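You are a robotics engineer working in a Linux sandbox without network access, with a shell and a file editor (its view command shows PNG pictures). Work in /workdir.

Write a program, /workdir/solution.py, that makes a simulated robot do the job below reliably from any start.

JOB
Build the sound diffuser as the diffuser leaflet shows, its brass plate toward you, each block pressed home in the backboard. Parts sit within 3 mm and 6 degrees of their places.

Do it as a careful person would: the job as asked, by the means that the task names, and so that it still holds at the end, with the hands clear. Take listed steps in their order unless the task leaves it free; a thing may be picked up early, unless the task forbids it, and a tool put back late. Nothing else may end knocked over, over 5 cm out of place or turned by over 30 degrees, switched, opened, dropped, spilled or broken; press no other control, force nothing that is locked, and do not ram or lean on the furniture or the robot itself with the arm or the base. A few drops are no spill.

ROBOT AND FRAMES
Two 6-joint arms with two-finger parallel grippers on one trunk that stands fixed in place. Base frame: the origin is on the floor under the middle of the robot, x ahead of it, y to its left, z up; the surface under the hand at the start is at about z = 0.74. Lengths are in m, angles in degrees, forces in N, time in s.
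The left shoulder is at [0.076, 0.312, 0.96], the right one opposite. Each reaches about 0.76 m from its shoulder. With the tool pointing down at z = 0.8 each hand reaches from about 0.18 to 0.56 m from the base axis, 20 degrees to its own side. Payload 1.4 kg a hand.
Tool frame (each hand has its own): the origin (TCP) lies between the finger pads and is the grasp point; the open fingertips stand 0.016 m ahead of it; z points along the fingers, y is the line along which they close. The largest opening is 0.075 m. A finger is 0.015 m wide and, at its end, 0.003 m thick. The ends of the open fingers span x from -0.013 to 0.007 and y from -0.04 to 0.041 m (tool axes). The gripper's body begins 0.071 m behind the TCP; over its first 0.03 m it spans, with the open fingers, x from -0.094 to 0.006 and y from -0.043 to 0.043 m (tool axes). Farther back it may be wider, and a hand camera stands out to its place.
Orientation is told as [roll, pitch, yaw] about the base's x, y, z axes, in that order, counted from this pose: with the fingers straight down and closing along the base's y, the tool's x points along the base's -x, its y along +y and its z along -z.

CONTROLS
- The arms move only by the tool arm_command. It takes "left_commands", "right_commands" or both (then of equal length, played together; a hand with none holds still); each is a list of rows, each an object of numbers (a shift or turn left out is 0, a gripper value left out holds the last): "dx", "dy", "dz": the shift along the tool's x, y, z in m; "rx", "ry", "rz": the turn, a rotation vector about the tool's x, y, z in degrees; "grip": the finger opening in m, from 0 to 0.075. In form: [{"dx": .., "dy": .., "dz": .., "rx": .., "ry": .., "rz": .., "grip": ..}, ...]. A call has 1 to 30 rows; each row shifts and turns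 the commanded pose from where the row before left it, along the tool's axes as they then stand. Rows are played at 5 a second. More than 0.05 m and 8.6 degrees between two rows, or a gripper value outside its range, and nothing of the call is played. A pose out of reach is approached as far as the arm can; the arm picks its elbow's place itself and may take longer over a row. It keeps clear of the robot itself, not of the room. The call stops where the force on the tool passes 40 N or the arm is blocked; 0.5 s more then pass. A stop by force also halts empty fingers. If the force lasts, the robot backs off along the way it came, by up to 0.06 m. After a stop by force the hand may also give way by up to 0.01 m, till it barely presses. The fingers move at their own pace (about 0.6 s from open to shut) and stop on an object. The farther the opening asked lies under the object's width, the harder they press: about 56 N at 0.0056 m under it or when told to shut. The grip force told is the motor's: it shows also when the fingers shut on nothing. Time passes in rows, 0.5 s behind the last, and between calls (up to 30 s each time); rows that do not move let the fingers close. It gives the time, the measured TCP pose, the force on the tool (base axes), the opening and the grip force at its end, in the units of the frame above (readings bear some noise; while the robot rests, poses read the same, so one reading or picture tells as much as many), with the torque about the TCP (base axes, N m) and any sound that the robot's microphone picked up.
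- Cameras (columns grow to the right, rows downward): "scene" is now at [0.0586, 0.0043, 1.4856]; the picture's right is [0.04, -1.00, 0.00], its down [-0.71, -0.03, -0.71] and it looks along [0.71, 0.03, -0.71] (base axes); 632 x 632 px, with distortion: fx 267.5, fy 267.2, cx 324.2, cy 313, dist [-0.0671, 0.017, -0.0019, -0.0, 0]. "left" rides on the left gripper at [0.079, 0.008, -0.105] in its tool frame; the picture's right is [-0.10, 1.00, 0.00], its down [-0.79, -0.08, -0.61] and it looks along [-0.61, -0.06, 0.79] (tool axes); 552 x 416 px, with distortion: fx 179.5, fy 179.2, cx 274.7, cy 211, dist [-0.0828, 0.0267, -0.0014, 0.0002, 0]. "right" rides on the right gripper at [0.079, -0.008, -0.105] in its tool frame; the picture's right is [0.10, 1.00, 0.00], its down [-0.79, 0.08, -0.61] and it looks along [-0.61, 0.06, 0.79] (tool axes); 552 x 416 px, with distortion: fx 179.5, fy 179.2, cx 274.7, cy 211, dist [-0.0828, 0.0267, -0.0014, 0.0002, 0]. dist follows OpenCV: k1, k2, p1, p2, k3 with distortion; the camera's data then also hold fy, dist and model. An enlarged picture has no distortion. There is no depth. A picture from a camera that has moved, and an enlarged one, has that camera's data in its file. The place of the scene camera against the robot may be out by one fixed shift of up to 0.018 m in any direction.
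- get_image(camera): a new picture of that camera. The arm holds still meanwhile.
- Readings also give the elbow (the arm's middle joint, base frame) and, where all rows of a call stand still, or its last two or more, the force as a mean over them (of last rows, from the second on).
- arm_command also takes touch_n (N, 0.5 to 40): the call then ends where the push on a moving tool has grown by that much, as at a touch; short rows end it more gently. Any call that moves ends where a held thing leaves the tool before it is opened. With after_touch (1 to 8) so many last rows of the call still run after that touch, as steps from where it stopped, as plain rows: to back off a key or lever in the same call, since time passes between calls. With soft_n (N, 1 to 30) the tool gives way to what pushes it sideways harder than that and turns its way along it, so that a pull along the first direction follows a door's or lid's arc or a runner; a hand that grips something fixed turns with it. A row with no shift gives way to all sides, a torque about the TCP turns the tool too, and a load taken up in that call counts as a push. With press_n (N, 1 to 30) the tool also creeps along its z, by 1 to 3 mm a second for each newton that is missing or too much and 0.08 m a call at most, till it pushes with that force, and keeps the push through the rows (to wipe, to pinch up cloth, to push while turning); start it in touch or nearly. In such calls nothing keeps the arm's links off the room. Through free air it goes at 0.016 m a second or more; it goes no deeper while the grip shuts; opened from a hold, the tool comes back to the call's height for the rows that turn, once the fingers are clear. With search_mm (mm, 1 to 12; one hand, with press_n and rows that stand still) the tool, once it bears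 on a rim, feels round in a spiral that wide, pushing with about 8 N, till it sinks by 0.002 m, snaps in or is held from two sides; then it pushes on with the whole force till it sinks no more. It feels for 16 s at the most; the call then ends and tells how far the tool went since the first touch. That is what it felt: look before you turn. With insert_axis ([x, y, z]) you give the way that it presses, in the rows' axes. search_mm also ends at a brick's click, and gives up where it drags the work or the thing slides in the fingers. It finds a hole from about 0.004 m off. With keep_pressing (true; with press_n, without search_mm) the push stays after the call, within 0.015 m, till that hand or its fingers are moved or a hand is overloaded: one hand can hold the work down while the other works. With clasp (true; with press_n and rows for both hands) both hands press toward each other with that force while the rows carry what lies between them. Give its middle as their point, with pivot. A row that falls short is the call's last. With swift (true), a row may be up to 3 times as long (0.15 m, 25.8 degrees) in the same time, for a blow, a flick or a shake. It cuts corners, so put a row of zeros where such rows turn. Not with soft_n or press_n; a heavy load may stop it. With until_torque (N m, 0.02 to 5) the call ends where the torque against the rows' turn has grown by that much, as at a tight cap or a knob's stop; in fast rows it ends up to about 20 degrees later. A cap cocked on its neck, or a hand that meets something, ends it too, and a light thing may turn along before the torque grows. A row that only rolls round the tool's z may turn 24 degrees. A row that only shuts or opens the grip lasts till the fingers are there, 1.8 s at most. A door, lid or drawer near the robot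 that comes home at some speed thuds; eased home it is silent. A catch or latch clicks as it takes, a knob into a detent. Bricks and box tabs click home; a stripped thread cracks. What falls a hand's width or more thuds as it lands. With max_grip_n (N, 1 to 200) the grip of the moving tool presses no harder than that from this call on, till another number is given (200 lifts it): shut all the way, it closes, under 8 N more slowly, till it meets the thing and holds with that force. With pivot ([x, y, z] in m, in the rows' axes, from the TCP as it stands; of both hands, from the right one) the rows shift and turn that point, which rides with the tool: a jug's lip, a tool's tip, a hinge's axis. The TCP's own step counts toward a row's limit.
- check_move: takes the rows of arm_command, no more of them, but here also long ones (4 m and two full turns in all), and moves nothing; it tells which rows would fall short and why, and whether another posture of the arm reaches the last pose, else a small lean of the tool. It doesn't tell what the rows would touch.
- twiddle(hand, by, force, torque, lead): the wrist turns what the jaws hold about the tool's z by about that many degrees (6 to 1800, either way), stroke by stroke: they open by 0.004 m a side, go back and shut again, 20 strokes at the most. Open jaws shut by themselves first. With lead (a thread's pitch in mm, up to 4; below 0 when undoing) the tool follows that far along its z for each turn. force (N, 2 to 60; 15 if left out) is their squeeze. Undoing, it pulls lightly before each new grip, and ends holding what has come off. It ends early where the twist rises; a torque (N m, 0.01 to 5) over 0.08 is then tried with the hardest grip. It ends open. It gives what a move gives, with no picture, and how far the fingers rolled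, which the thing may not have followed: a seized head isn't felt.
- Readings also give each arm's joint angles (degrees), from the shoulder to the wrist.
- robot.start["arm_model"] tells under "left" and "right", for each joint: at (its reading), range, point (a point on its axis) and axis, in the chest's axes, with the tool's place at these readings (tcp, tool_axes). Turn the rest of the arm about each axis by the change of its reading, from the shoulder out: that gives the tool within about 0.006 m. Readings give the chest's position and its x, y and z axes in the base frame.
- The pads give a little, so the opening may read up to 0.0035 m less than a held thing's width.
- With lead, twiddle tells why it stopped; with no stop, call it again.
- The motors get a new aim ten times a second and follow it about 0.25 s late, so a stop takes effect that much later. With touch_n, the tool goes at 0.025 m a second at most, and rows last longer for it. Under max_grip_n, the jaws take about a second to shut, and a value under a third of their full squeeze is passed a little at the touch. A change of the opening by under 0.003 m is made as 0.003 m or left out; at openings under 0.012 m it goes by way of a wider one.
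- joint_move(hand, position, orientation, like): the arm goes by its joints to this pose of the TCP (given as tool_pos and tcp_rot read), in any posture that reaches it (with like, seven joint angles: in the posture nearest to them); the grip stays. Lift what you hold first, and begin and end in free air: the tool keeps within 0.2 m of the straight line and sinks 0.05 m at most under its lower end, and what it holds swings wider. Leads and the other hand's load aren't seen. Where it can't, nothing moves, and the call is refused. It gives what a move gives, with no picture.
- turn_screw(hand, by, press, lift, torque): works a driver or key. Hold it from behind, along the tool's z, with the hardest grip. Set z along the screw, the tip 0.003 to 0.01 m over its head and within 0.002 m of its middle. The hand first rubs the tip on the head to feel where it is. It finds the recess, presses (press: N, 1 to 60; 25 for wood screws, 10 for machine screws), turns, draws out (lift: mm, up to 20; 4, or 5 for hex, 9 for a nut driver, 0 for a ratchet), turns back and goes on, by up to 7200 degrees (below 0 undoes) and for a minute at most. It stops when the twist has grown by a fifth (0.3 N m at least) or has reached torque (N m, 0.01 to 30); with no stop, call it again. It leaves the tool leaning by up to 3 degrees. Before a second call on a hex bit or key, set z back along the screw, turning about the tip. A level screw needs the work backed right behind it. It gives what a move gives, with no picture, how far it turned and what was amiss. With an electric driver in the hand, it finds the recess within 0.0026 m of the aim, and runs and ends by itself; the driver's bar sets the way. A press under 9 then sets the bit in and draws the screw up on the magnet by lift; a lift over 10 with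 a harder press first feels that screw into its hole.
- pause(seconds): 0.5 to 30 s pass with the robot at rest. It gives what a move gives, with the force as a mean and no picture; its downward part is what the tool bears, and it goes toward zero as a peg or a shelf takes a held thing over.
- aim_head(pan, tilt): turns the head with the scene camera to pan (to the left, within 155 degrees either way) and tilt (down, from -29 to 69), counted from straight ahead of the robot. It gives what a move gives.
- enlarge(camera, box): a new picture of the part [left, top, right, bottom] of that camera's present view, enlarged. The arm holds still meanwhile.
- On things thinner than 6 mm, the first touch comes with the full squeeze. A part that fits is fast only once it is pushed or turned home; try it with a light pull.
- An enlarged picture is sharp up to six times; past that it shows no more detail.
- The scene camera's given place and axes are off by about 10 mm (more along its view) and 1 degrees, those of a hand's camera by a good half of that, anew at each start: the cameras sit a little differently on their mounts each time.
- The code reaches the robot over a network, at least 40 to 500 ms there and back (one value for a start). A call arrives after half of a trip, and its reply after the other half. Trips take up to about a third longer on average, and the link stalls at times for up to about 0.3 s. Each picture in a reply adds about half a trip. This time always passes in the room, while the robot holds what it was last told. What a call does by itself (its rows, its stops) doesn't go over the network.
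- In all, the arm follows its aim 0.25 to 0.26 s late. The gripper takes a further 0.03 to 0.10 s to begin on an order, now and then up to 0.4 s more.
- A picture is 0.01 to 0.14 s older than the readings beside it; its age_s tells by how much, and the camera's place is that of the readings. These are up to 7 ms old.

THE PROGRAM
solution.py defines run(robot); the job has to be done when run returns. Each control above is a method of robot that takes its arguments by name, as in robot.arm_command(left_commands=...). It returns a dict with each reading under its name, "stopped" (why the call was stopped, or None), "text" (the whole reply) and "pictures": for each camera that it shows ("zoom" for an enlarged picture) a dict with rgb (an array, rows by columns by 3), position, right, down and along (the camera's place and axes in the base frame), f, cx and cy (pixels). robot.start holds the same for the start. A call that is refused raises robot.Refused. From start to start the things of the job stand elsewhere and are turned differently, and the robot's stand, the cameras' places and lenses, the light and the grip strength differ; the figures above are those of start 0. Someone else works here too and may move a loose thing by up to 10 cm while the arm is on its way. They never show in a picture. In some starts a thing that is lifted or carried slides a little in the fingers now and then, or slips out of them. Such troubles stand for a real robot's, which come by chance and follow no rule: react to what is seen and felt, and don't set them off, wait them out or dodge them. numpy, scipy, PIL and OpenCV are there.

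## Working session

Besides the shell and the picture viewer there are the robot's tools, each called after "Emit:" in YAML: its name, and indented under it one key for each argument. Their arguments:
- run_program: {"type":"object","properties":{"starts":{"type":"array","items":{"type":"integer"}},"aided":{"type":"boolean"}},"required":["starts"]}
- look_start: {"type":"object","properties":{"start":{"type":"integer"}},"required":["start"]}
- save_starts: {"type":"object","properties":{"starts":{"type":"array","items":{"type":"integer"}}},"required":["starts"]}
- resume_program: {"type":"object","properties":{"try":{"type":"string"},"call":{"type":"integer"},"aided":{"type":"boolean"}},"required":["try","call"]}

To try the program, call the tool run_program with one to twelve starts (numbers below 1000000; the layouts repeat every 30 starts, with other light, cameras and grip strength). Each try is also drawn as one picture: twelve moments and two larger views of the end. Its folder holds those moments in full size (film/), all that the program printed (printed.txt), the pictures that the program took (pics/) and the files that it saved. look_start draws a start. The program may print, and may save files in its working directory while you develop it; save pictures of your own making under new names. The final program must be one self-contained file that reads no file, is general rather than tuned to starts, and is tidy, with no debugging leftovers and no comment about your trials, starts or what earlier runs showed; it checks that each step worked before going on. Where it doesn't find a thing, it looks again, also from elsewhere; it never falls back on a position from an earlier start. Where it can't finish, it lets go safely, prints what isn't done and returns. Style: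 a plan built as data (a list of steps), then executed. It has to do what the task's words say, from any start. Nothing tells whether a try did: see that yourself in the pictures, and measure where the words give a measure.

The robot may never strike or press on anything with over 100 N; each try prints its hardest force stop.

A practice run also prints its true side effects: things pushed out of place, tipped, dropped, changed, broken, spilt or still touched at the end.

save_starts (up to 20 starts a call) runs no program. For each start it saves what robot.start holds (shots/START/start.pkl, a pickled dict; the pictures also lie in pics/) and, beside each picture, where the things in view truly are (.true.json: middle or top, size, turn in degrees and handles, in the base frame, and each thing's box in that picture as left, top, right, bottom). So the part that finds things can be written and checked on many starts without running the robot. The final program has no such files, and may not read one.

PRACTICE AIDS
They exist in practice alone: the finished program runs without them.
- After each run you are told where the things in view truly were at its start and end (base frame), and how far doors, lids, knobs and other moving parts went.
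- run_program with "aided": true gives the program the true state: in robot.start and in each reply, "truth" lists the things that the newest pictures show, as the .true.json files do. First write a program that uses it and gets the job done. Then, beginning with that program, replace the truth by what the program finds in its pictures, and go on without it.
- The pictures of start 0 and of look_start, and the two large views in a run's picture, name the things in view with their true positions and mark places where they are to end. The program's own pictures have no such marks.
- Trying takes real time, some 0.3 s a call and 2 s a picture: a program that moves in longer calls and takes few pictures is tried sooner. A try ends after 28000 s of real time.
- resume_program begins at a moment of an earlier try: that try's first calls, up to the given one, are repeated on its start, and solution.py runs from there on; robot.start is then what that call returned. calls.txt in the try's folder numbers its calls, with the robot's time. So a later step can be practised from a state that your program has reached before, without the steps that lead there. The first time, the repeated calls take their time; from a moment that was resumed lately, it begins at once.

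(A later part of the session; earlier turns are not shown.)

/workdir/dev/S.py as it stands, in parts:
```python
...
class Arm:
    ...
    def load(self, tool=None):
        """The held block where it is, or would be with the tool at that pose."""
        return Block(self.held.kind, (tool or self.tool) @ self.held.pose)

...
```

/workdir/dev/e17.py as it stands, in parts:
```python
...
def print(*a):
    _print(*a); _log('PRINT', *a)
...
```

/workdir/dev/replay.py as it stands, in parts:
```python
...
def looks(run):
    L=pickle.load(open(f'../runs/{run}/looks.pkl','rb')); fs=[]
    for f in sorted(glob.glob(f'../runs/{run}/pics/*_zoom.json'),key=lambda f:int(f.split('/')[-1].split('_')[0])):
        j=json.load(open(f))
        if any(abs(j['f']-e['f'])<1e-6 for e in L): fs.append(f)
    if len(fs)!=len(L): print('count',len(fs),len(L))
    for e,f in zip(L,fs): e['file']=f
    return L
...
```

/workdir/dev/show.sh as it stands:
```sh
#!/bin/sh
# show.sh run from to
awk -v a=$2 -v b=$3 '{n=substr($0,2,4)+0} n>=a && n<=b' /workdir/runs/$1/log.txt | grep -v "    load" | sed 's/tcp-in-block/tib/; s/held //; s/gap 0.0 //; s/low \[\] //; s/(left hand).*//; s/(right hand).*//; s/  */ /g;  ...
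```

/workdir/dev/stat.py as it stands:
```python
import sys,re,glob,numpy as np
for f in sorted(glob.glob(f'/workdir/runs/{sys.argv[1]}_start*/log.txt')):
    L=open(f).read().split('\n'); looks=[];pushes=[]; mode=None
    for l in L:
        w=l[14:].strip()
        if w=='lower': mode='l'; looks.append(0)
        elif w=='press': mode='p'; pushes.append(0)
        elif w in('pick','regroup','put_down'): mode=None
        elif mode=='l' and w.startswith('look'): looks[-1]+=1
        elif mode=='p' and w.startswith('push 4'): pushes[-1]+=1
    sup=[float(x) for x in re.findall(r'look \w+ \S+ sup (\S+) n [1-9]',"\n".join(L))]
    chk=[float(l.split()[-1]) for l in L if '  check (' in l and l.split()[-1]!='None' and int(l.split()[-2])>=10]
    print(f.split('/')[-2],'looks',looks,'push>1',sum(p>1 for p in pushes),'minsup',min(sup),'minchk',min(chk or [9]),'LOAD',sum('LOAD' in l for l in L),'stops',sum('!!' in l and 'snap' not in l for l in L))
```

Emit:
run_program:
  starts: [59,60,61,62,63,64,65,66,67,68,69,70]

```text
start 59: the program ran to its end; ended at 495 s after 366 calls; force stops 0; side effects: none; picture: runs/036_start59/film.png
truly, at the start (base frame, m): short block middle [0.45, 0.22, 0.768], turned -93.0 degrees; tall block middle [0.61, -0.29, 0.793], turned -93.0 degrees; medium block middle [0.53, -0.215, 0.781], turned -91.0 degrees; tall block middle [0.51, 0.295, 0.793], turned -90.0 degrees; short block middle [0.45, -0.215, 0.768], turned -89.0 degrees; medium block middle [0.45, 0.145, 0.781], turned -83.0 degrees; extra tall block middle [0.53, 0.22, 0.806], turned -86.0 degrees; short block middle [0.53, 0.145, 0.768], turned -88.0 degrees; extra tall block middle [0.51, -0.365, 0.806], turned -83.0 degrees; tall block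 middle [0.45, -0.29, 0.793], turned -94.0 degrees; short block middle [0.61, 0.145, 0.768], turned -95.0 degrees; extra tall block middle [0.61, 0.22, 0.806], turned -88.0 degrees; medium block middle [0.61, -0.215, 0.781], turned -96.0 degrees; tall block middle [0.53, -0.29, 0.793], turned -97.0 degrees; reel deck zero button middle [0.258, 0.625, 0.894], slid to -0.0 (shut 0.0, open 0.002); reel deck stop button middle [0.216, 0.625, 0.894], slid to -0.0 (shut 0.0, open 0.002)
truly, at the end (base frame, m): short block middle [0.519, -0.078, 0.779], turned -90.0 degrees; tall block middle [0.477, 0.007, 0.804], turned -90.0 degrees; medium block middle [0.477, -0.035, 0.791], turned -90.0 degrees; tall block middle [0.561, 0.048, 0.804], turned -90.0 degrees; short block middle [0.477, -0.119, 0.779], turned -90.0 degrees; medium block middle [0.519, 0.048, 0.791], turned -90.0 degrees; extra tall block middle [0.561, -0.036, 0.816], turned -90.0 degrees; short block middle [0.477, 0.049, 0.779], turned -90.0 degrees; extra tall block middle [0.519, -0.12, 0.816], turned -90.0 degrees; tall block middle [0.561, -0.12, 0.804], turned -91.0 degrees; extra tall block middle [0.519, 0.006, 0.816], turned -89.0 degrees; medium block middle [0.561, -0.078, 0.791], turned -90.0 degrees; tall block middle [0.477, -0.077, 0.804], turned -91.0 degrees; reel deck zero button middle [0.258, 0.625, 0.894], slid to -0.0 (shut 0.0, open 0.002); reel deck stop button middle [0.216, 0.625, 0.894], slid to -0.0 (shut 0.0, open 0.002); reel deck play button middle [0.174, 0.625, 0.894], slid to -0.0 (shut 0.0, open 0.002)
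truly, parts that move: reel deck zero button slides from 0 (shut) to 2 (open) mm: -0 at the start, -0 to -0 on the way, -0 at the end; reel deck stop button slides from 0 (shut) to 2 (open) mm: -0 at the start, -0 to -0 on the way, -0 at the end; reel deck play button slides from 0 (shut) to 2 (open) mm: -0 at the start, -0 to -0 on the way, -0 at the end
Seat the short block of row 2, column 4: the short block is not where it was
The diffuser is built.

start 60: the program ran to its end; ended at 639 s after 432 calls; force stops 0; side effects: none; picture: runs/036_start60/film.png
truly, at the start (base frame, m): short block middle [0.45, 0.22, 0.768], turned -93.0 degrees; tall block middle [0.61, -0.29, 0.793], turned -93.0 degrees; medium block middle [0.53, -0.215, 0.781], turned -91.0 degrees; tall block middle [0.51, 0.295, 0.793], turned -90.0 degrees; short block middle [0.45, -0.215, 0.768], turned -89.0 degrees; medium block middle [0.45, 0.145, 0.781], turned -83.0 degrees; extra tall block middle [0.53, 0.22, 0.806], turned -86.0 degrees; short block middle [0.53, 0.145, 0.768], turned -88.0 degrees; extra tall block middle [0.51, -0.365, 0.806], turned -83.0 degrees; tall block middle [0.45, -0.29, 0.793], turned -94.0 degrees; short block middle [0.61, 0.145, 0.768], turned -95.0 degrees; extra tall block middle [0.61, 0.22, 0.806], turned -88.0 degrees; medium block middle [0.61, -0.215, 0.781], turned -96.0 degrees; tall block middle [0.53, -0.29, 0.793], turned -97.0 degrees; reel deck zero button middle [0.258, 0.625, 0.894], slid to -0.0 (shut 0.0, open 0.002); reel deck stop button middle [0.216, 0.625, 0.894], slid to -0.0 (shut 0.0, open 0.002)
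truly, at the end (base frame, m): short block middle [0.477, 0.049, 0.779], turned -90.0 degrees; tall block middle [0.56, -0.119, 0.804], turned -91.0 degrees; medium block middle [0.477, -0.035, 0.791], turned -1.0 degrees; tall block middle [0.561, 0.049, 0.804], turned -90.0 degrees; short block middle [0.476, -0.119, 0.779], turned -91.0 degrees; medium block middle [0.519, 0.049, 0.791], turned -90.0 degrees; extra tall block middle [0.561, -0.035, 0.816], turned -90.0 degrees; short block middle [0.518, -0.077, 0.779], turned -89.0 degrees; extra tall block middle [0.518, -0.119, 0.816], turned -90.0 degrees; tall block middle [0.477, 0.007, 0.804], turned -91.0 degrees; extra tall block middle [0.519, 0.007, 0.816], turned -90.0 degrees; medium block middle [0.56, -0.077, 0.791], turned -90.0 degrees; tall block middle [0.476, -0.077, 0.804], turned -90.0 degrees; reel deck zero button middle [0.258, 0.625, 0.894], slid to -0.0 (shut 0.0, open 0.002); reel deck stop button middle [0.216, 0.625, 0.894], slid to -0.0 (shut 0.0, open 0.002); reel deck play button middle [0.174, 0.625, 0.894], slid to -0.0 (shut 0.0, open 0.002)
truly, parts that move: reel deck zero button slides from 0 (shut) to 2 (open) mm: -0 at the start, -0 to -0 on the way, -0 at the end; reel deck stop button slides from 0 (shut) to 2 (open) mm: -0 at the start, -0 to -0 on the way, -0 at the end; reel deck play button slides from 0 (shut) to 2 (open) mm: -0 at the start, -0 to -0 on the way, -0 at the end
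Seat the medium block of row 3, column 3: the medium block has slipped out of the right hand
Seat the extra tall block of row 1, column 3: the extra tall block has slipped out of the left hand
The diffuser is built.

start 61: the program ran to its end; ended at 543 s after 346 calls; force stops 0; side effects: none; picture: runs/036_start61/film.png
truly, at the start (base frame, m): short block middle [0.45, 0.22, 0.768], turned -93.0 degrees; tall block middle [0.61, -0.29, 0.793], turned -93.0 degrees; medium block middle [0.53, -0.215, 0.781], turned -91.0 degrees; tall block middle [0.51, 0.295, 0.793], turned -90.0 degrees; short block middle [0.45, -0.215, 0.768], turned -89.0 degrees; medium block middle [0.45, 0.145, 0.781], turned -83.0 degrees; extra tall block middle [0.53, 0.22, 0.806], turned -86.0 degrees; short block middle [0.53, 0.145, 0.768], turned -88.0 degrees; extra tall block middle [0.51, -0.365, 0.806], turned -83.0 degrees; tall block middle [0.45, -0.29, 0.793], turned -94.0 degrees; short block middle [0.61, 0.145, 0.768], turned -95.0 degrees; extra tall block middle [0.61, 0.22, 0.806], turned -88.0 degrees; medium block middle [0.61, -0.215, 0.781], turned -96.0 degrees; tall block middle [0.53, -0.29, 0.793], turned -97.0 degrees; reel deck zero button middle [0.258, 0.625, 0.894], slid to -0.0 (shut 0.0, open 0.002); reel deck stop button middle [0.216, 0.625, 0.894], slid to -0.0 (shut 0.0, open 0.002)
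truly, at the end (base frame, m): short block middle [0.477, 0.049, 0.779], turned -90.0 degrees; tall block middle [0.477, 0.007, 0.804], turned -91.0 degrees; medium block middle [0.477, -0.035, 0.791], turned -90.0 degrees; tall block middle [0.561, 0.049, 0.804], turned -90.0 degrees; short block middle [0.477, -0.119, 0.779], turned -90.0 degrees; medium block middle [0.519, 0.049, 0.791], turned -90.0 degrees; extra tall block middle [0.561, -0.035, 0.816], turned -89.0 degrees; short block middle [0.519, -0.077, 0.779], turned -89.0 degrees; extra tall block middle [0.519, -0.119, 0.816], turned -90.0 degrees; tall block middle [0.477, -0.077, 0.804], turned -91.0 degrees; extra tall block middle [0.519, 0.007, 0.816], turned -89.0 degrees; medium block middle [0.561, -0.077, 0.791], turned -90.0 degrees; tall block middle [0.561, -0.119, 0.804], turned -90.0 degrees; reel deck zero button middle [0.258, 0.625, 0.894], slid to -0.0 (shut 0.0, open 0.002); reel deck stop button middle [0.216, 0.625, 0.894], slid to -0.0 (shut 0.0, open 0.002); reel deck play button middle [0.174, 0.625, 0.894], slid to -0.0 (shut 0.0, open 0.002)
truly, parts that move: reel deck zero button slides from 0 (shut) to 2 (open) mm: -0 at the start, -0 to -0 on the way, -0 at the end; reel deck stop button slides from 0 (shut) to 2 (open) mm: -0 at the start, -0 to -0 on the way, -0 at the end; reel deck play button slides from 0 (shut) to 2 (open) mm: -0 at the start, -0 to -0 on the way, -0 at the end
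The diffuser is built.

start 62: the program ran to its end; ended at 500 s after 352 calls; force stops 0; side effects: none; picture: runs/036_start62/film.png
truly, at the start (base frame, m): short block middle [0.45, 0.22, 0.768], turned -93.0 degrees; tall block middle [0.61, -0.29, 0.793], turned -93.0 degrees; medium block middle [0.53, -0.215, 0.781], turned -91.0 degrees; tall block middle [0.51, 0.295, 0.793], turned -90.0 degrees; short block middle [0.45, -0.215, 0.768], turned -89.0 degrees; medium block middle [0.45, 0.145, 0.781], turned -83.0 degrees; extra tall block middle [0.53, 0.22, 0.806], turned -86.0 degrees; short block middle [0.53, 0.145, 0.768], turned -88.0 degrees; extra tall block middle [0.51, -0.365, 0.806], turned -83.0 degrees; tall block middle [0.45, -0.29, 0.793], turned -94.0 degrees; short block middle [0.61, 0.145, 0.768], turned -95.0 degrees; extra tall block middle [0.61, 0.22, 0.806], turned -88.0 degrees; medium block middle [0.61, -0.215, 0.781], turned -96.0 degrees; tall block middle [0.53, -0.29, 0.793], turned -97.0 degrees; reel deck zero button middle [0.258, 0.625, 0.894], slid to -0.0 (shut 0.0, open 0.002); reel deck stop button middle [0.216, 0.625, 0.894], slid to -0.0 (shut 0.0, open 0.002)
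truly, at the end (base frame, m): short block middle [0.476, 0.049, 0.779], turned -90.0 degrees; tall block middle [0.476, 0.007, 0.804], turned -90.0 degrees; medium block middle [0.476, -0.035, 0.791], turned -90.0 degrees; tall block middle [0.56, 0.049, 0.804], turned -90.0 degrees; short block middle [0.476, -0.119, 0.779], turned -90.0 degrees; medium block middle [0.518, 0.049, 0.791], turned -90.0 degrees; extra tall block middle [0.56, -0.035, 0.816], turned -89.0 degrees; short block middle [0.518, -0.077, 0.779], turned -89.0 degrees; extra tall block middle [0.518, -0.119, 0.816], turned -90.0 degrees; tall block middle [0.476, -0.077, 0.804], turned -91.0 degrees; extra tall block middle [0.518, 0.007, 0.816], turned -90.0 degrees; medium block middle [0.56, -0.077, 0.791], turned -90.0 degrees; tall block middle [0.56, -0.119, 0.804], turned -91.0 degrees; reel deck zero button middle [0.258, 0.625, 0.894], slid to -0.0 (shut 0.0, open 0.002); reel deck stop button middle [0.216, 0.625, 0.894], slid to -0.0 (shut 0.0, open 0.002); reel deck play button middle [0.174, 0.625, 0.894], slid to -0.0 (shut 0.0, open 0.002)
truly, parts that move: reel deck zero button slides from 0 (shut) to 2 (open) mm: -0 at the start, -0 to -0 on the way, -0 at the end; reel deck stop button slides from 0 (shut) to 2 (open) mm: -0 at the start, -0 to -0 on the way, -0 at the end; reel deck play button slides from 0 (shut) to 2 (open) mm: -0 at the start, -0 to -0 on the way, -0 at the end
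The diffuser is built.

start 63: the program ran to its end; ended at 489 s after 363 calls; force stops 0; side effects: none; picture: runs/036_start63/film.png
truly, at the start (base frame, m): short block middle [0.45, 0.22, 0.768], turned -93.0 degrees; tall block middle [0.61, -0.29, 0.793], turned -93.0 degrees; medium block middle [0.53, -0.215, 0.781], turned -91.0 degrees; tall block middle [0.51, 0.295, 0.793], turned -90.0 degrees; short block middle [0.45, -0.215, 0.768], turned -89.0 degrees; medium block middle [0.45, 0.145, 0.781], turned -83.0 degrees; extra tall block middle [0.53, 0.22, 0.806], turned -86.0 degrees; short block middle [0.53, 0.145, 0.768], turned -88.0 degrees; extra tall block middle [0.51, -0.365, 0.806], turned -83.0 degrees; tall block middle [0.45, -0.29, 0.793], turned -94.0 degrees; short block middle [0.61, 0.145, 0.768], turned -95.0 degrees; extra tall block middle [0.61, 0.22, 0.806], turned -88.0 degrees; medium block middle [0.61, -0.215, 0.781], turned -96.0 degrees; tall block middle [0.53, -0.29, 0.793], turned -97.0 degrees; reel deck zero button middle [0.258, 0.625, 0.894], slid to -0.0 (shut 0.0, open 0.002); reel deck stop button middle [0.216, 0.625, 0.894], slid to -0.0 (shut 0.0, open 0.002)
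truly, at the end (base frame, m): short block middle [0.517, -0.077, 0.779], turned -90.0 degrees; tall block middle [0.475, -0.077, 0.804], turned -90.0 degrees; medium block middle [0.475, -0.035, 0.791], turned -90.0 degrees; tall block middle [0.559, 0.049, 0.804], turned -90.0 degrees; short block middle [0.475, -0.119, 0.779], turned -90.0 degrees; medium block middle [0.517, 0.049, 0.791], turned -90.0 degrees; extra tall block middle [0.517, 0.007, 0.816], turned -89.0 degrees; short block middle [0.475, 0.049, 0.779], turned -90.0 degrees; extra tall block middle [0.517, -0.119, 0.816], turned -91.0 degrees; tall block middle [0.559, -0.119, 0.804], turned -91.0 degrees; extra tall block middle [0.559, -0.035, 0.816], turned -90.0 degrees; medium block middle [0.559, -0.077, 0.791], turned -90.0 degrees; tall block middle [0.475, 0.007, 0.804], turned -90.0 degrees; reel deck zero button middle [0.258, 0.625, 0.894], slid to -0.0 (shut 0.0, open 0.002); reel deck stop button middle [0.216, 0.625, 0.894], slid to -0.0 (shut 0.0, open 0.002); reel deck play button middle [0.174, 0.625, 0.894], slid to -0.0 (shut 0.0, open 0.002)
truly, parts that move: reel deck zero button slides from 0 (shut) to 2 (open) mm: -0 at the start, -0 to -0 on the way, -0 at the end; reel deck stop button slides from 0 (shut) to 2 (open) mm: -0 at the start, -0 to -0 on the way, -0 at the end; reel deck play button slides from 0 (shut) to 2 (open) mm: -0 at the start, -0 to -0 on the way, -0 at the end
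The diffuser is built.

start 64: the program ran to its end; ended at 561 s after 380 calls; force stops 0; side effects: none; picture: runs/036_start64/film.png
truly, at the start (base frame, m): short block middle [0.45, 0.22, 0.768], turned -93.0 degrees; tall block middle [0.61, -0.29, 0.793], turned -93.0 degrees; medium block middle [0.53, -0.215, 0.781], turned -91.0 degrees; tall block middle [0.51, 0.295, 0.793], turned -90.0 degrees; short block middle [0.45, -0.215, 0.768], turned -89.0 degrees; medium block middle [0.45, 0.145, 0.781], turned -83.0 degrees; extra tall block middle [0.53, 0.22, 0.806], turned -86.0 degrees; short block middle [0.53, 0.145, 0.768], turned -88.0 degrees; extra tall block middle [0.51, -0.365, 0.806], turned -83.0 degrees; tall block middle [0.45, -0.29, 0.793], turned -94.0 degrees; short block middle [0.61, 0.145, 0.768], turned -95.0 degrees; extra tall block middle [0.61, 0.22, 0.806], turned -88.0 degrees; medium block middle [0.61, -0.215, 0.781], turned -96.0 degrees; tall block middle [0.53, -0.29, 0.793], turned -97.0 degrees; reel deck zero button middle [0.258, 0.625, 0.894], slid to -0.0 (shut 0.0, open 0.002); reel deck stop button middle [0.216, 0.625, 0.894], slid to -0.0 (shut 0.0, open 0.002)
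truly, at the end (base frame, m): tall block middle [0.476, -0.077, 0.804], turned -90.0 degrees; medium block middle [0.476, -0.035, 0.791], turned -90.0 degrees; tall block middle [0.56, 0.049, 0.804], turned -90.0 degrees; short block middle [0.476, -0.119, 0.779], turned -90.0 degrees; medium block middle [0.518, 0.049, 0.791], turned -90.0 degrees; extra tall block middle [0.56, -0.035, 0.816], turned -89.0 degrees; short block middle [0.476, 0.049, 0.779], turned -90.0 degrees; extra tall block middle [0.518, -0.119, 0.816], turned -90.0 degrees; tall block middle [0.56, -0.119, 0.804], turned -90.0 degrees; short block middle [0.518, -0.077, 0.779], turned -89.0 degrees; extra tall block middle [0.518, 0.007, 0.816], turned -90.0 degrees; medium block middle [0.56, -0.077, 0.791], turned -90.0 degrees; tall block middle [0.476, 0.007, 0.804], turned -90.0 degrees; reel deck zero button middle [0.258, 0.625, 0.894], slid to -0.0 (shut 0.0, open 0.002); reel deck stop button middle [0.216, 0.625, 0.894], slid to -0.0 (shut 0.0, open 0.002); reel deck play button middle [0.174, 0.625, 0.894], slid to -0.0 (shut 0.0, open 0.002)
truly, parts that move: reel deck zero button slides from 0 (shut) to 2 (open) mm: -0 at the start, -0 to -0 on the way, -0 at the end; reel deck stop button slides from 0 (shut) to 2 (open) mm: -0 at the start, -0 to -0 on the way, -0 at the end; reel deck play button slides from 0 (shut) to 2 (open) mm: -0 at the start, -0 to -0 on the way, -0 at the end
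Seat the extra tall block of row 2, column 2: the left hand ended far from where it was sent
The diffuser is built.

start 65: the program ran to its end; ended at 585 s after 362 calls; force stops 0; side effects: none; picture: runs/036_start65/film.png
truly, at the start (base frame, m): short block middle [0.45, 0.22, 0.768], turned -93.0 degrees; tall block middle [0.61, -0.29, 0.793], turned -93.0 degrees; medium block middle [0.53, -0.215, 0.781], turned -91.0 degrees; tall block middle [0.51, 0.295, 0.793], turned -90.0 degrees; short block middle [0.45, -0.215, 0.768], turned -89.0 degrees; medium block middle [0.45, 0.145, 0.781], turned -83.0 degrees; extra tall block middle [0.53, 0.22, 0.806], turned -86.0 degrees; short block middle [0.53, 0.145, 0.768], turned -88.0 degrees; extra tall block middle [0.51, -0.365, 0.806], turned -83.0 degrees; tall block middle [0.45, -0.29, 0.793], turned -94.0 degrees; short block middle [0.61, 0.145, 0.768], turned -95.0 degrees; extra tall block middle [0.61, 0.22, 0.806], turned -88.0 degrees; medium block middle [0.61, -0.215, 0.781], turned -96.0 degrees; tall block middle [0.53, -0.29, 0.793], turned -97.0 degrees; diffuser backboard middle [0.52, -0.035, 0.761], turned -90.0 degrees; diffuser tray middle [0.56, -0.035, 0.751], turned -90.0 degrees
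truly, at the end (base frame, m): short block middle [0.519, -0.077, 0.779], turned -89.0 degrees; tall block middle [0.561, -0.118, 0.804], turned -90.0 degrees; medium block middle [0.477, -0.035, 0.791], turned -90.0 degrees; tall block middle [0.56, 0.05, 0.804], turned -90.0 degrees; short block middle [0.477, -0.119, 0.779], turned -90.0 degrees; medium block middle [0.518, 0.049, 0.791], turned -89.0 degrees; extra tall block middle [0.518, 0.007, 0.816], turned -89.0 degrees; short block middle [0.476, 0.049, 0.779], turned -90.0 degrees; extra tall block middle [0.519, -0.119, 0.816], turned -90.0 degrees; tall block middle [0.476, 0.007, 0.804], turned -90.0 degrees; short block middle [0.56, 0.008, 0.779], turned -89.0 degrees; extra tall block middle [0.561, -0.034, 0.816], turned -89.0 degrees; medium block middle [0.561, -0.076, 0.791], turned -90.0 degrees; tall block middle [0.477, -0.077, 0.804], turned -90.0 degrees; reel deck zero button middle [0.258, 0.625, 0.894], slid to -0.0 (shut 0.0, open 0.002); reel deck stop button middle [0.216, 0.625, 0.894], slid to -0.0 (shut 0.0, open 0.002)
truly, parts that move: reel deck zero button slides from 0 (shut) to 2 (open) mm: -0 at the start, -0 to -0 on the way, -0 at the end; reel deck stop button slides from 0 (shut) to 2 (open) mm: -0 at the start, -0 to -0 on the way, -0 at the end
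Seat the medium block of row 1, column 4: the medium block has slipped out of the right hand
The diffuser is built.

start 66: the program ran to its end; ended at 639 s after 439 calls; force stops 0; side effects: none; picture: runs/036_start66/film.png
truly, at the start (base frame, m): short block middle [0.45, 0.22, 0.768], turned -93.0 degrees; tall block middle [0.61, -0.29, 0.793], turned -93.0 degrees; medium block middle [0.53, -0.215, 0.781], turned -91.0 degrees; tall block middle [0.51, 0.295, 0.793], turned -90.0 degrees; short block middle [0.45, -0.215, 0.768], turned -89.0 degrees; medium block middle [0.45, 0.145, 0.781], turned -83.0 degrees; extra tall block middle [0.53, 0.22, 0.806], turned -86.0 degrees; short block middle [0.53, 0.145, 0.768], turned -88.0 degrees; extra tall block middle [0.51, -0.365, 0.806], turned -83.0 degrees; tall block middle [0.45, -0.29, 0.793], turned -94.0 degrees; short block middle [0.61, 0.145, 0.768], turned -95.0 degrees; extra tall block middle [0.61, 0.22, 0.806], turned -88.0 degrees; medium block middle [0.61, -0.215, 0.781], turned -96.0 degrees; tall block middle [0.53, -0.29, 0.793], turned -97.0 degrees; reel deck zero button middle [0.258, 0.625, 0.894], slid to -0.0 (shut 0.0, open 0.002); reel deck stop button middle [0.216, 0.625, 0.894], slid to -0.0 (shut 0.0, open 0.002)
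truly, at the end (base frame, m): short block middle [0.56, 0.008, 0.779], turned -91.0 degrees; tall block middle [0.476, 0.008, 0.804], turned -90.0 degrees; medium block middle [0.476, -0.034, 0.791], turned -90.0 degrees; tall block middle [0.56, 0.05, 0.804], turned -90.0 degrees; short block middle [0.476, -0.118, 0.779], turned -90.0 degrees; medium block middle [0.518, 0.05, 0.791], turned -180.0 degrees; extra tall block middle [0.518, 0.008, 0.816], turned -89.0 degrees; short block middle [0.476, 0.05, 0.779], turned -90.0 degrees; extra tall block middle [0.518, -0.118, 0.816], turned -90.0 degrees; tall block middle [0.56, -0.118, 0.804], turned -90.0 degrees; short block middle [0.518, -0.076, 0.779], turned -89.0 degrees; extra tall block middle [0.56, -0.034, 0.816], turned -90.0 degrees; medium block middle [0.56, -0.076, 0.791], turned -90.0 degrees; tall block middle [0.476, -0.076, 0.804], turned -90.0 degrees; reel deck zero button middle [0.258, 0.625, 0.894], slid to -0.0 (shut 0.0, open 0.002); reel deck stop button middle [0.216, 0.625, 0.894], slid to -0.0 (shut 0.0, open 0.002)
truly, parts that move: reel deck zero button slides from 0 (shut) to 2 (open) mm: -0 at the start, -0 to -0 on the way, -0 at the end; reel deck stop button slides from 0 (shut) to 2 (open) mm: -0 at the start, -0 to -0 on the way, -0 at the end
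Seat the medium block of row 2, column 1: the medium block is not where it was
Seat the medium block of row 2, column 1: the medium block has slipped out of the left hand
Seat the extra tall block of row 2, column 2: the block had slid too far in the fingers and was put down
The diffuser is built.

start 67: the program ran to its end; ended at 519 s after 370 calls; force stops 0; side effects: none; picture: runs/036_start67/film.png
truly, at the start (base frame, m): short block middle [0.45, 0.22, 0.768], turned -93.0 degrees; tall block middle [0.61, -0.29, 0.793], turned -93.0 degrees; medium block middle [0.53, -0.215, 0.781], turned -91.0 degrees; tall block middle [0.51, 0.295, 0.793], turned -90.0 degrees; short block middle [0.45, -0.215, 0.768], turned -89.0 degrees; medium block middle [0.45, 0.145, 0.781], turned -83.0 degrees; extra tall block middle [0.53, 0.22, 0.806], turned -86.0 degrees; short block middle [0.53, 0.145, 0.768], turned -88.0 degrees; extra tall block middle [0.51, -0.365, 0.806], turned -83.0 degrees; tall block middle [0.45, -0.29, 0.793], turned -94.0 degrees; short block middle [0.61, 0.145, 0.768], turned -95.0 degrees; extra tall block middle [0.61, 0.22, 0.806], turned -88.0 degrees; medium block middle [0.61, -0.215, 0.781], turned -96.0 degrees; tall block middle [0.53, -0.29, 0.793], turned -97.0 degrees; reel deck zero button middle [0.258, 0.625, 0.894], slid to -0.0 (shut 0.0, open 0.002); reel deck stop button middle [0.216, 0.625, 0.894], slid to -0.0 (shut 0.0, open 0.002)
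truly, at the end (base frame, m): short block middle [0.477, 0.049, 0.779], turned -90.0 degrees; tall block middle [0.477, -0.077, 0.804], turned -91.0 degrees; medium block middle [0.477, -0.035, 0.791], turned -90.0 degrees; tall block middle [0.561, 0.049, 0.804], turned -90.0 degrees; short block middle [0.477, -0.119, 0.779], turned -90.0 degrees; medium block middle [0.519, 0.049, 0.791], turned -90.0 degrees; extra tall block middle [0.519, 0.007, 0.816], turned -89.0 degrees; short block middle [0.519, -0.077, 0.779], turned -89.0 degrees; extra tall block middle [0.519, -0.119, 0.816], turned -90.0 degrees; tall block middle [0.561, -0.119, 0.804], turned -91.0 degrees; extra tall block middle [0.561, -0.035, 0.816], turned -90.0 degrees; medium block middle [0.561, -0.077, 0.791], turned -90.0 degrees; tall block middle [0.477, 0.007, 0.804], turned -90.0 degrees; reel deck zero button middle [0.258, 0.625, 0.894], slid to -0.0 (shut 0.0, open 0.002); reel deck stop button middle [0.216, 0.625, 0.894], slid to -0.0 (shut 0.0, open 0.002); reel deck play button middle [0.174, 0.625, 0.894], slid to -0.0 (shut 0.0, open 0.002)
truly, parts that move: reel deck zero button slides from 0 (shut) to 2 (open) mm: -0 at the start, -0 to -0 on the way, -0 at the end; reel deck stop button slides from 0 (shut) to 2 (open) mm: -0 at the start, -0 to -0 on the way, -0 at the end; reel deck play button slides from 0 (shut) to 2 (open) mm: -0 at the start, -0 to -0 on the way, -0 at the end
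The diffuser is built.

start 68: the program ran to its end; ended at 696 s after 365 calls; force stops 0; side effects: none; picture: runs/036_start68/film.png
truly, at the start (base frame, m): short block middle [0.45, 0.22, 0.768], turned -93.0 degrees; tall block middle [0.61, -0.29, 0.793], turned -93.0 degrees; medium block middle [0.53, -0.215, 0.781], turned -91.0 degrees; tall block middle [0.51, 0.295, 0.793], turned -90.0 degrees; short block middle [0.45, -0.215, 0.768], turned -89.0 degrees; medium block middle [0.45, 0.145, 0.781], turned -83.0 degrees; extra tall block middle [0.53, 0.22, 0.806], turned -86.0 degrees; short block middle [0.53, 0.145, 0.768], turned -88.0 degrees; extra tall block middle [0.51, -0.365, 0.806], turned -83.0 degrees; tall block middle [0.45, -0.29, 0.793], turned -94.0 degrees; short block middle [0.61, 0.145, 0.768], turned -95.0 degrees; extra tall block middle [0.61, 0.22, 0.806], turned -88.0 degrees; medium block middle [0.61, -0.215, 0.781], turned -96.0 degrees; tall block middle [0.53, -0.29, 0.793], turned -97.0 degrees; diffuser backboard middle [0.52, -0.035, 0.761], turned -90.0 degrees; diffuser tray middle [0.56, -0.035, 0.751], turned -90.0 degrees
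truly, at the end (base frame, m): short block middle [0.519, -0.077, 0.779], turned -89.0 degrees; tall block middle [0.477, 0.007, 0.804], turned -90.0 degrees; medium block middle [0.477, -0.035, 0.791], turned -90.0 degrees; tall block middle [0.561, 0.049, 0.804], turned -90.0 degrees; short block middle [0.477, -0.119, 0.779], turned -90.0 degrees; medium block middle [0.519, 0.049, 0.791], turned -90.0 degrees; extra tall block middle [0.561, -0.035, 0.816], turned -89.0 degrees; short block middle [0.561, 0.007, 0.779], turned -89.0 degrees; extra tall block middle [0.519, -0.119, 0.816], turned -90.0 degrees; tall block middle [0.477, -0.077, 0.804], turned -90.0 degrees; short block middle [0.477, 0.049, 0.779], turned -90.0 degrees; extra tall block middle [0.519, 0.007, 0.816], turned -89.0 degrees; medium block middle [0.561, -0.077, 0.791], turned -90.0 degrees; tall block middle [0.561, -0.119, 0.804], turned -90.0 degrees
Seat the short block of row 1, column 2: the short block is not where it was
The diffuser is built.

start 69: the program ran to its end; ended at 613 s after 414 calls; force stops 0; side effects: none; picture: runs/036_start69/film.png
truly, at the start (base frame, m): short block middle [0.45, 0.22, 0.768], turned -93.0 degrees; tall block middle [0.61, -0.29, 0.793], turned -93.0 degrees; medium block middle [0.53, -0.215, 0.781], turned -91.0 degrees; tall block middle [0.51, 0.295, 0.793], turned -90.0 degrees; short block middle [0.45, -0.215, 0.768], turned -89.0 degrees; medium block middle [0.45, 0.145, 0.781], turned -83.0 degrees; extra tall block middle [0.53, 0.22, 0.806], turned -86.0 degrees; short block middle [0.53, 0.145, 0.768], turned -88.0 degrees; extra tall block middle [0.51, -0.365, 0.806], turned -83.0 degrees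; tall block middle [0.45, -0.29, 0.793], turned -94.0 degrees; short block middle [0.61, 0.145, 0.768], turned -95.0 degrees; extra tall block middle [0.61, 0.22, 0.806], turned -88.0 degrees; medium block middle [0.61, -0.215, 0.781], turned -96.0 degrees; tall block middle [0.53, -0.29, 0.793], turned -97.0 degrees; diffuser backboard middle [0.52, -0.035, 0.761], turned -90.0 degrees; diffuser tray middle [0.56, -0.035, 0.751], turned -90.0 degrees
truly, at the end (base frame, m): short block middle [0.516, -0.076, 0.779], turned -90.0 degrees; tall block middle [0.474, 0.008, 0.804], turned -90.0 degrees; medium block middle [0.474, -0.034, 0.791], turned -91.0 degrees; tall block middle [0.558, 0.05, 0.804], turned -90.0 degrees; short block middle [0.474, 0.05, 0.779], turned -91.0 degrees; medium block middle [0.516, 0.05, 0.791], turned -90.0 degrees; extra tall block middle [0.516, 0.008, 0.816], turned -89.0 degrees; short block middle [0.474, -0.118, 0.779], turned -90.0 degrees; extra tall block middle [0.516, -0.118, 0.816], turned -91.0 degrees; tall block middle [0.558, -0.118, 0.804], turned -91.0 degrees; short block middle [0.558, 0.008, 0.779], turned -90.0 degrees; extra tall block middle [0.558, -0.034, 0.816], turned -90.0 degrees; medium block middle [0.558, -0.076, 0.791], turned -90.0 degrees; tall block middle [0.474, -0.076, 0.804], turned -90.0 degrees
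Seat the short block of row 3, column 1: the short block is not where it was
The diffuser is built.

start 70: the program ran to its end; ended at 492 s after 361 calls; force stops 0; side effects: none; picture: runs/036_start70/film.png
truly, at the start (base frame, m): short block middle [0.45, 0.22, 0.768], turned -93.0 degrees; tall block middle [0.61, -0.29, 0.793], turned -93.0 degrees; medium block middle [0.53, -0.215, 0.781], turned -91.0 degrees; tall block middle [0.51, 0.295, 0.793], turned -90.0 degrees; short block middle [0.45, -0.215, 0.768], turned -89.0 degrees; medium block middle [0.45, 0.145, 0.781], turned -83.0 degrees; extra tall block middle [0.53, 0.22, 0.806], turned -86.0 degrees; short block middle [0.53, 0.145, 0.768], turned -88.0 degrees; extra tall block middle [0.51, -0.365, 0.806], turned -83.0 degrees; tall block middle [0.45, -0.29, 0.793], turned -94.0 degrees; short block middle [0.61, 0.145, 0.768], turned -95.0 degrees; extra tall block middle [0.61, 0.22, 0.806], turned -88.0 degrees; medium block middle [0.61, -0.215, 0.781], turned -96.0 degrees; tall block middle [0.53, -0.29, 0.793], turned -97.0 degrees; diffuser backboard middle [0.52, -0.035, 0.761], turned -90.0 degrees; diffuser tray middle [0.56, -0.035, 0.751], turned -90.0 degrees
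truly, at the end (base frame, m): short block middle [0.52, -0.077, 0.779], turned -89.0 degrees; tall block middle [0.477, 0.007, 0.804], turned -90.0 degrees; medium block middle [0.477, -0.035, 0.791], turned -90.0 degrees; tall block middle [0.561, 0.049, 0.804], turned -90.0 degrees; short block middle [0.478, -0.119, 0.779], turned -90.0 degrees; medium block middle [0.519, 0.049, 0.791], turned -90.0 degrees; extra tall block middle [0.519, 0.007, 0.816], turned -89.0 degrees; short block middle [0.477, 0.049, 0.779], turned -89.0 degrees; extra tall block middle [0.52, -0.119, 0.816], turned -90.0 degrees; tall block middle [0.478, -0.077, 0.804], turned -90.0 degrees; short block middle [0.561, 0.007, 0.779], turned -89.0 degrees; extra tall block middle [0.561, -0.035, 0.816], turned -89.0 degrees; medium block middle [0.562, -0.077, 0.791], turned -90.0 degrees; tall block middle [0.562, -0.119, 0.804], turned -90.0 degrees
The diffuser is built.
```

View /workdir/runs/036_start69/film.png

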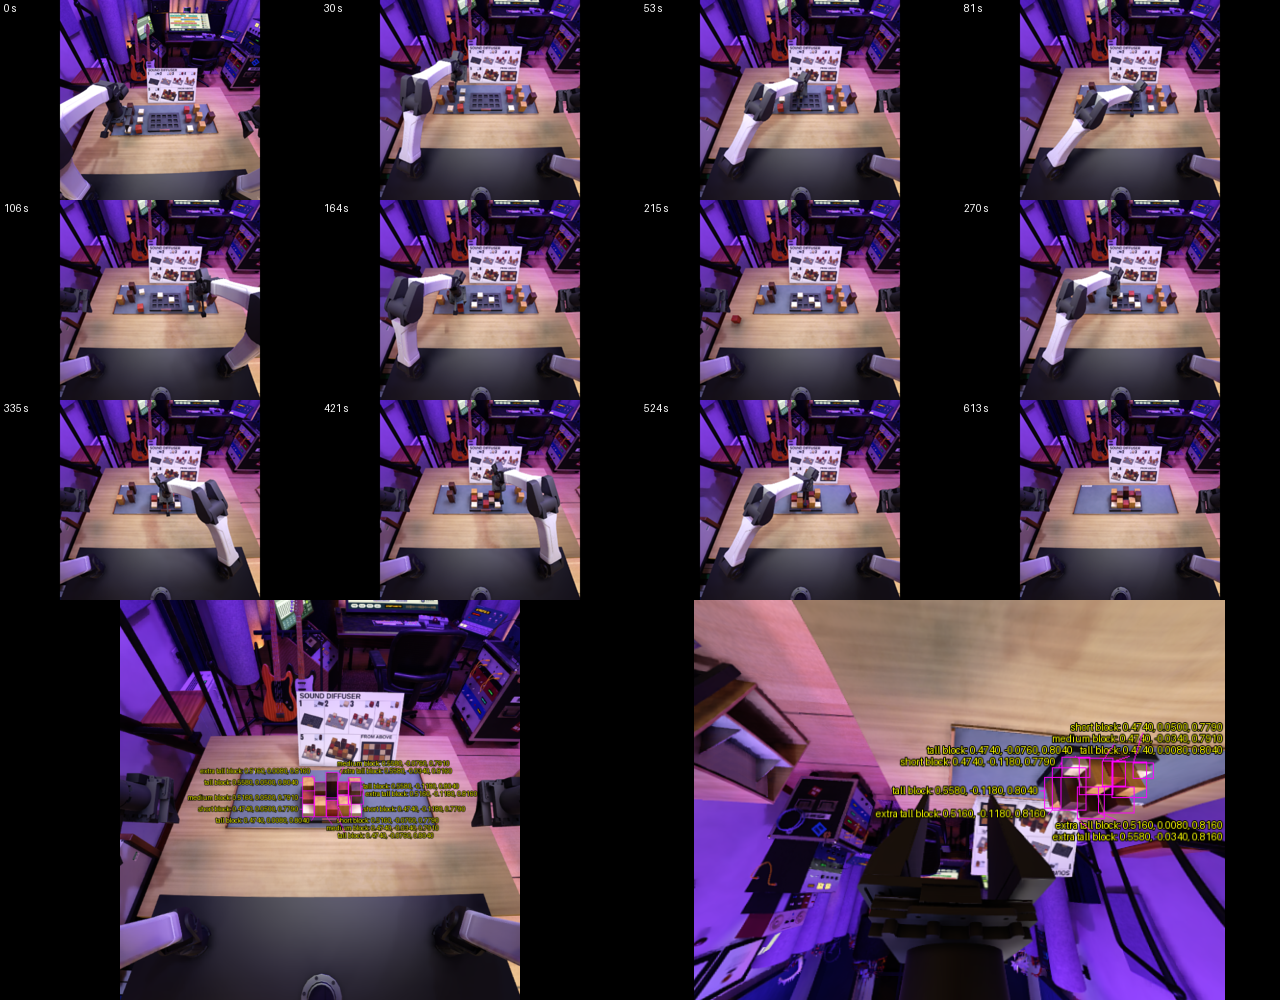

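```bash
cd /workdir; python3 dev/stat.py 036; python3 - <<'E'
import json,glob
f=sorted(glob.glob('shots/0/pics/*scene*.true.json'))[0]
for t in json.load(open(f)):
    if 'board' in t['name'] or 'leaf' in t['name'] or 'tray' in t['name']: print(t)
print(json.load(open(f))[0])
E
grep -l "ODD diffuser backboard" runs/*/log.txt | head -20
```

```text
036_start59 looks [3, 3, 3, 4, 6, 4, 4, 6, 6, 6, 6, 7, 13, 9] push>1 0 minsup 0.79 minchk 0.68 LOAD 0 stops 0
036_start60 looks [3, 3, 3, 4, 4, 5, 0, 7, 9, 6, 6, 6, 0, 9, 13, 8] push>1 0 minsup 0.81 minchk 0.67 LOAD 0 stops 1
036_start61 looks [3, 3, 3, 4, 4, 4, 4, 7, 6, 6, 6, 7, 11, 10] push>1 0 minsup 0.8 minchk 0.59 LOAD 0 stops 0
036_start62 looks [3, 3, 4, 4, 5, 5, 6, 7, 6, 6, 6, 6, 10, 8] push>1 0 minsup 0.78 minchk 0.74 LOAD 0 stops 0
036_start63 looks [3, 4, 3, 4, 4, 5, 4, 9, 6, 8, 6, 9, 11, 8] push>1 0 minsup 0.78 minchk 0.81 LOAD 0 stops 0
036_start64 looks [3, 3, 3, 4, 5, 5, 4, 9, 6, 6, 6, 11, 14, 9] push>1 1 minsup 0.79 minchk 0.55 LOAD 0 stops 0
036_start65 looks [3, 3, 3, 4, 0, 7, 5, 4, 6, 6, 6, 6, 6, 11, 8] push>1 0 minsup 0.8 minchk 0.79 LOAD 2 stops 0
036_start66 looks [3, 3, 3, 5, 4, 0, 7, 4, 6, 6, 6, 6, 6, 1, 9, 10] push>1 0 minsup 0.81 minchk 0.77 LOAD 1 stops 1
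036_start67 looks [5, 3, 3, 4, 5, 5, 5, 6, 7, 7, 7, 7, 12, 9] push>1 0 minsup 0.75 minchk 0.8 LOAD 0 stops 0
036_start68 looks [4, 3, 3, 4, 4, 6, 4, 7, 6, 6, 6, 7, 11, 9] push>1 0 minsup 0.82 minchk 0.71 LOAD 0 stops 0
036_start69 looks [3, 3, 3, 4, 4, 12, 4, 9, 7, 6, 9, 7, 11, 9] push>1 0 minsup 0.78 minchk 0.73 LOAD 0 stops 0
036_start70 looks [3, 3, 3, 4, 4, 7, 4, 6, 8, 6, 6, 11, 10, 8] push>1 0 minsup 0.77 minchk 0.83 LOAD 0 stops 0
runs/016_start0/log.txt
runs/016_start1/log.txt
runs/016_start10/log.txt
runs/016_start11/log.txt
runs/016_start12/log.txt
runs/016_start2/log.txt
runs/016_start4/log.txt
runs/016_start5/log.txt
runs/016_start6/log.txt
runs/016_start7/log.txt
runs/016_start8/log.txt
runs/016_start9/log.txt
runs/020_start14/log.txt
runs/020_start16/log.txt
runs/020_start18/log.txt
runs/020_start4/log.txt
runs/021_start7/log.txt
runs/022_start13/log.txt
runs/022_start4/log.txt
runs/024_start18/log.txtTraceback (most recent call last):
  File "<stdin>", line 4, in <module>
TypeError: string indices must be integers, not 'str'
```

```bash
cd /workdir; cat > dev/creep.py <<'E'
import pickle, sys, glob, numpy as np
for d in sorted(glob.glob(f'runs/{sys.argv[1]}_start*')):
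    try: P = pickle.load(open(d+'/looks.pkl','rb'))
    except Exception: continue
    last=None; out=[]
    for p in P:
        b=[t for t in p['truth'] or [] if 'backboard' in t['name']]
        if not b: continue
        c=(round((b[0]['centre'][0]-.52)*1e3,1), round((b[0]['centre'][1]+.035)*1e3,1), b[0]['yaw']+90)
        if c!=last: out.append(f"n{p['n']} k{len(p['seated'])}{'H' if p['held'] else ''} {c}")
        last=c
    print(d[5:], ' | '.join(out))
E
for r in 021 024 026 035; do python3 dev/creep.py $r; done; dev/show.sh 036_start69 0 500 200 | grep -A3 "press" | grep "push" | cut -c1-170 | head -40
```

```text
021_start14 n12 k0 (0.0, 0.0, 0.0) | n80 k2H (-1.0, 0.0, 0.0) | n235 k8H (-2.0, 0.0, 0.0) | n248 k9H (-1.0, 0.0, 0.0)
021_start17 n11 k0 (0.0, 0.0, 0.0) | n110 k4H (-1.0, 0.0, 0.0) | n117 k5 (0.0, 0.0, 0.0) | n183 k7H (-1.0, 0.0, 0.0) | n197 k8H (0.0, 0.0, 0.0)
021_start7 n11 k0 (0.0, 0.0, 0.0) | n34 k0H (-1.0, 0.0, 0.0) | n55 k1H (-3.0, 0.0, 0.0) | n271 k9H (-3.0, 1.0, 0.0) | n345 k12 (-3.0, 0.0, 0.0)
021_start9 n11 k0 (0.0, 0.0, 0.0) | n37 k0H (-1.0, 0.0, 0.0) | n61 k1H (-2.0, 0.0, 0.0)
024_start0 n12 k0 (0.0, 0.0, 0.0) | n312 k12 (-1.0, 0.0, 0.0) | n336 k12H (0.0, 0.0, 0.0)
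024_start18 n12 k0 (0.0, 0.0, 0.0) | n32 k0H (-1.0, 0.0, 0.0) | n50 k1H (-3.0, 1.0, 0.0) | n89 k3H (-5.0, 0.0, -1.0) | n282 k7H (-6.0, 0.0, 0.0)
024_start19 n11 k0 (0.0, 0.0, 0.0) | n51 k1H (-1.0, 0.0, 0.0)
024_start4 n12 k0 (0.0, 0.0, 0.0) | n33 k0H (-1.0, 0.0, 0.0) | n39 k1 (-1.0, 1.0, 0.0) | n93 k3H (-3.0, 0.0, 0.0) | n99 k4 (-3.0, 1.0, 0.0) | n133 k4H (-4.0, 0.0, -1.0) | n140 k5 (-4.0, 1.0, -1.0)
026_start1 n11 k0 (0.0, 0.0, 0.0) | n51 k1H (-1.0, 0.0, 0.0) | n83 k2H (-2.0, 0.0, 0.0) | n129 k5 (-1.0, 0.0, 0.0) | n226 k5H (-2.0, 1.0, 0.0)
026_start10 n12 k0 (0.0, 0.0, 0.0) | n51 k1H (-1.0, 0.0, 0.0) | n75 k2H (-2.0, 0.0, 0.0)
026_start2 n11 k0 (0.0, 0.0, 0.0) | n141 k2H (-1.0, 0.0, 0.0)
026_start5 n12 k0 (0.0, 0.0, 0.0) | n37 k0H (-2.0, 0.0, 0.0) | n61 k2 (-2.0, 1.0, 0.0) | n96 k3H (-3.0, 0.0, 0.0) | n139 k4H (-4.0, 0.0, 0.0)
026_start7 n11 k0 (0.0, 0.0, 0.0) | n114 k2H (-1.0, 0.0, 0.0) | n121 k3 (0.0, 0.0, 0.0) | n183 k5H (-1.0, 0.0, 0.0) | n190 k6 (0.0, 0.0, 0.0) | n452 k12H (-1.0, 0.0, 0.0) | n501 k13H (0.0, 0.0, 0.0)
026_start9 n11 k0 (0.0, 0.0, 0.0) | n36 k0H (-1.0, 0.0, 0.0) | n98 k2H (-3.0, 1.0, 1.0)
035_start0 n11 k0 (0.0, 0.0, 0.0)
035_start13 n11 k0 (0.0, 0.0, 0.0) | n84 k1H (-1.0, 0.0, 0.0)
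035_start18 n11 k0 (0.0, 0.0, 0.0)
035_start4 n11 k0 (0.0, 0.0, 0.0)
[32 50.8] push 4 [0.4 -0.2 -4. ] F [-0.9 0.3 8. ] T [0. 1.6 0.4] off [-1.1 -0.4 -0.1] rot [-0.1 0.1 -0.2] tib [-4.4 0.3 23.4]
[33 51.9] push 1 [0. 0. 0.] F [-0.2 0.3 0.7] T [-0.4 2. 0.3] off [-0.2 -0.7 2.4] rot [-0.2 -0.2 -0.2] tib [-4.4 0.3 23.4]
[50 79.3] push 4 [0.4 -0.3 -4. ] F [-1.7 2.2 4.5] T [-0.2 0.3 -0.9] off [-0.5 0.3 -0.6] rot [-0.4 0.1 0. ] tib [-5. 0.1 24.3]
[51 80.3] push 1 [0. 0. 0.] F [-1.9 1.3 1.2] T [0.3 -0.1 0.2] off [0.3 0.2 1.9] rot [-0.4 -0.3 0.2] tib [-5. 0.1 24.3]
[79 122.2] push 4 [0.4 0.3 -4. ] F [-0.2 -1.7 3.6] T [-0.1 -0.5 0.3] off [-3. 1. 0.5] rot [0.1 0.3 0. ] tib [-2.7 -0. 22.8]
[80 123.1] push 1 [0. 0. 0.] F [-0.7 -0.7 0.2] T [-0.4 -0.2 0.5] off [-1.7 1.5 2. ] rot [0.1 0. -0. ] tib [-2.7 -0. 22.8]
[114 207.4] push 4 [0.3 -0.3 -4. ] F [-1.8 1.1 6.9] T [0.5 0.3 0.4] off [-2.3 0.4 0.2] rot [0.1 0.1 0.3] tib [-2.8 0. 23.3]
[115 208.3] push 1 [0. 0. 0.] F [-0.6 0.7 1.8] T [0.1 0.1 0.1] off [-1. 0.4 2.7] rot [0. -0.3 0.4] tib [-2.8 0. 23.3]
[134 235.7] push 4 [0.4 0.2 -4. ] F [-1.7 -2.4 8.1] T [2.5 -2.8 1.4] off [-0.7 0.2 -0.2] rot [0.2 -0.2 -0.4] tib [-5.1 0.2 40.3]
[135 236.6] push 1 [0. 0. 0.] F [-2.5 -1.7 2.1] T [2.7 -3.1 1.2] off [0.5 -0. 1.6] rot [0.2 -0.5 -0.5] tib [-5.1 0.2 40.3]
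[179 308.1] push 4 [0.4 -0.2 -4. ] F [-0.2 0.7 6.8] T [-0.3 0.3 -0.2] off [-0.7 0.6 -1.3] rot [-0.1 0.4 -0.2] tib [-0.4 0.1 40.9]
[180 309.0] push 1 [0. 0. 0.] F [-1. 0.9 -0.2] T [-0.6 -0.7 -0.1] off [0. 0.7 0.7] rot [-0.1 0.2 -0.2] tib [-0.4 0.1 40.9]
[199 335.1] push 4 [0.4 0.3 -4. ] F [-0.7 -0.5 7.9] T [0.5 1.5 -0.1] off [-1.3 1.2 0.4] rot [0.1 0.1 -0. ] tib [-4.2 -0.2 41.3]
[200 336.1] push 1 [0. 0. 0.] F [-1.8 -0.2 0.6] T [0.5 0.7 0.6] off [-0.5 1.1 1.2] rot [0.2 -0.2 -0.1] tib [-4.2 -0.2 41.3]
[233 384.9] push 4 [0.4 -0.2 -4. ] F [-1. 0. 8.2] T [0. 1.4 0.2] off [-0.3 0.8 -0.7] rot [-0. -0.3 0.2] tib [-2.9 0. 67.1]
[234 385.9] push 1 [0. 0. 0.] F [-1.6 0.3 2.5] T [0.1 0.8 0.3] off [1.4 1.7 1.6] rot [-0. -0.6 0.3] tib [-2.9 0. 67.1]
[261 424.4] push 4 [0.4 0.2 -4. ] F [-1.1 0.3 9.3] T [0. 1.9 1.1] off [0.2 0.8 -0. ] rot [0.1 -0.3 -0.2] tib [-4.8 -0.3 72. ]
[262 425.3] push 1 [0. 0. 0.] F [-1.2 0. 1.7] T [0.1 1.1 -0.7] off [2.1 0.1 1.8] rot [0.1 -0.6 -0.3] tib [-4.8 -0.3 72. ]
[284 452.5] push 4 [0.4 0.3 -4. ] F [-0.6 -0.4 8.9] T [-1. 1. 0.2] off [-0.7 0.6 -0.1] rot [0.5 0.1 -0.1] tib [-6.5 -0.1 73.2]
[285 453.5] push 1 [0. 0. 0.] F [-0.2 -1.3 1.2] T [-2.1 1.9 -1.3] off [1. 0.1 1.4] rot [0.5 -0.2 -0.3] tib [-6.5 -0.1 73.2]
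[315 488.1] push 4 [0.4 0.2 -4. ] F [-1.4 -0.7 8.6] T [0.4 -0.7 0.6] off [-0.5 1.4 -0.2] rot [-0.4 -0.3 0.5] tib [-2.6 -0.2 79.2]
[316 488.8] push 1 [0. 0. 0.] F [-1.1 -0.5 1.2] T [0.9 -1.4 0.1] off [0.2 1.1 0.8] rot [-0.5 -0.5 0.5] tib [-2.6 -0.2 79.2]
[342 523.6] push 4 [0.4 -0.3 -4. ] F [-1.2 1.1 5.4] T [1.5 0. 1.6] off [-0.9 2.6 -2.5] rot [0.2 0.5 0.3] tib [-3.8 0.5 90.7]
[343 524.5] push 1 [0. 0. 0.] F [-1.8 1.1 0.2] T [1.3 0.7 2.5] off [0.9 3.1 -0.3] rot [0.2 0.1 0.5] tib [-3.8 0.5 90.7]
[377 564.2] push 4 [0.4 -0.3 -4. ] F [-0.9 0.6 8.6] T [-0.4 0.6 0. ] off [-0.6 -1.3 -1.1] rot [-0.1 -0.3 -0.1] tib [-2.7 1. 91.3]
[378 565.1] push 1 [0. 0. 0.] F [-2.1 0.7 2.7] T [-1.1 -0.5 0.3] off [0.3 -1.7 1.2] rot [-0. -0.6 -0. ] tib [-2.7 1. 91.3]
[409 606.8] push 4 [0.4 0.2 -4. ] F [-1.8 -1.3 9.9] T [1.3 -1. 0.9] off [1.2 0.3 -0.9] rot [0.3 -0.3 -0.6] tib [-4. -0.1 89.6]
[410 607.8] push 1 [0. 0. 0.] F [-0.9 -0.2 2.3] T [0.7 -1.5 0. ] off [2.4 0.2 0.6] rot [0.2 -0.6 -0.6] tib [-4. -0.1 89.6]
```

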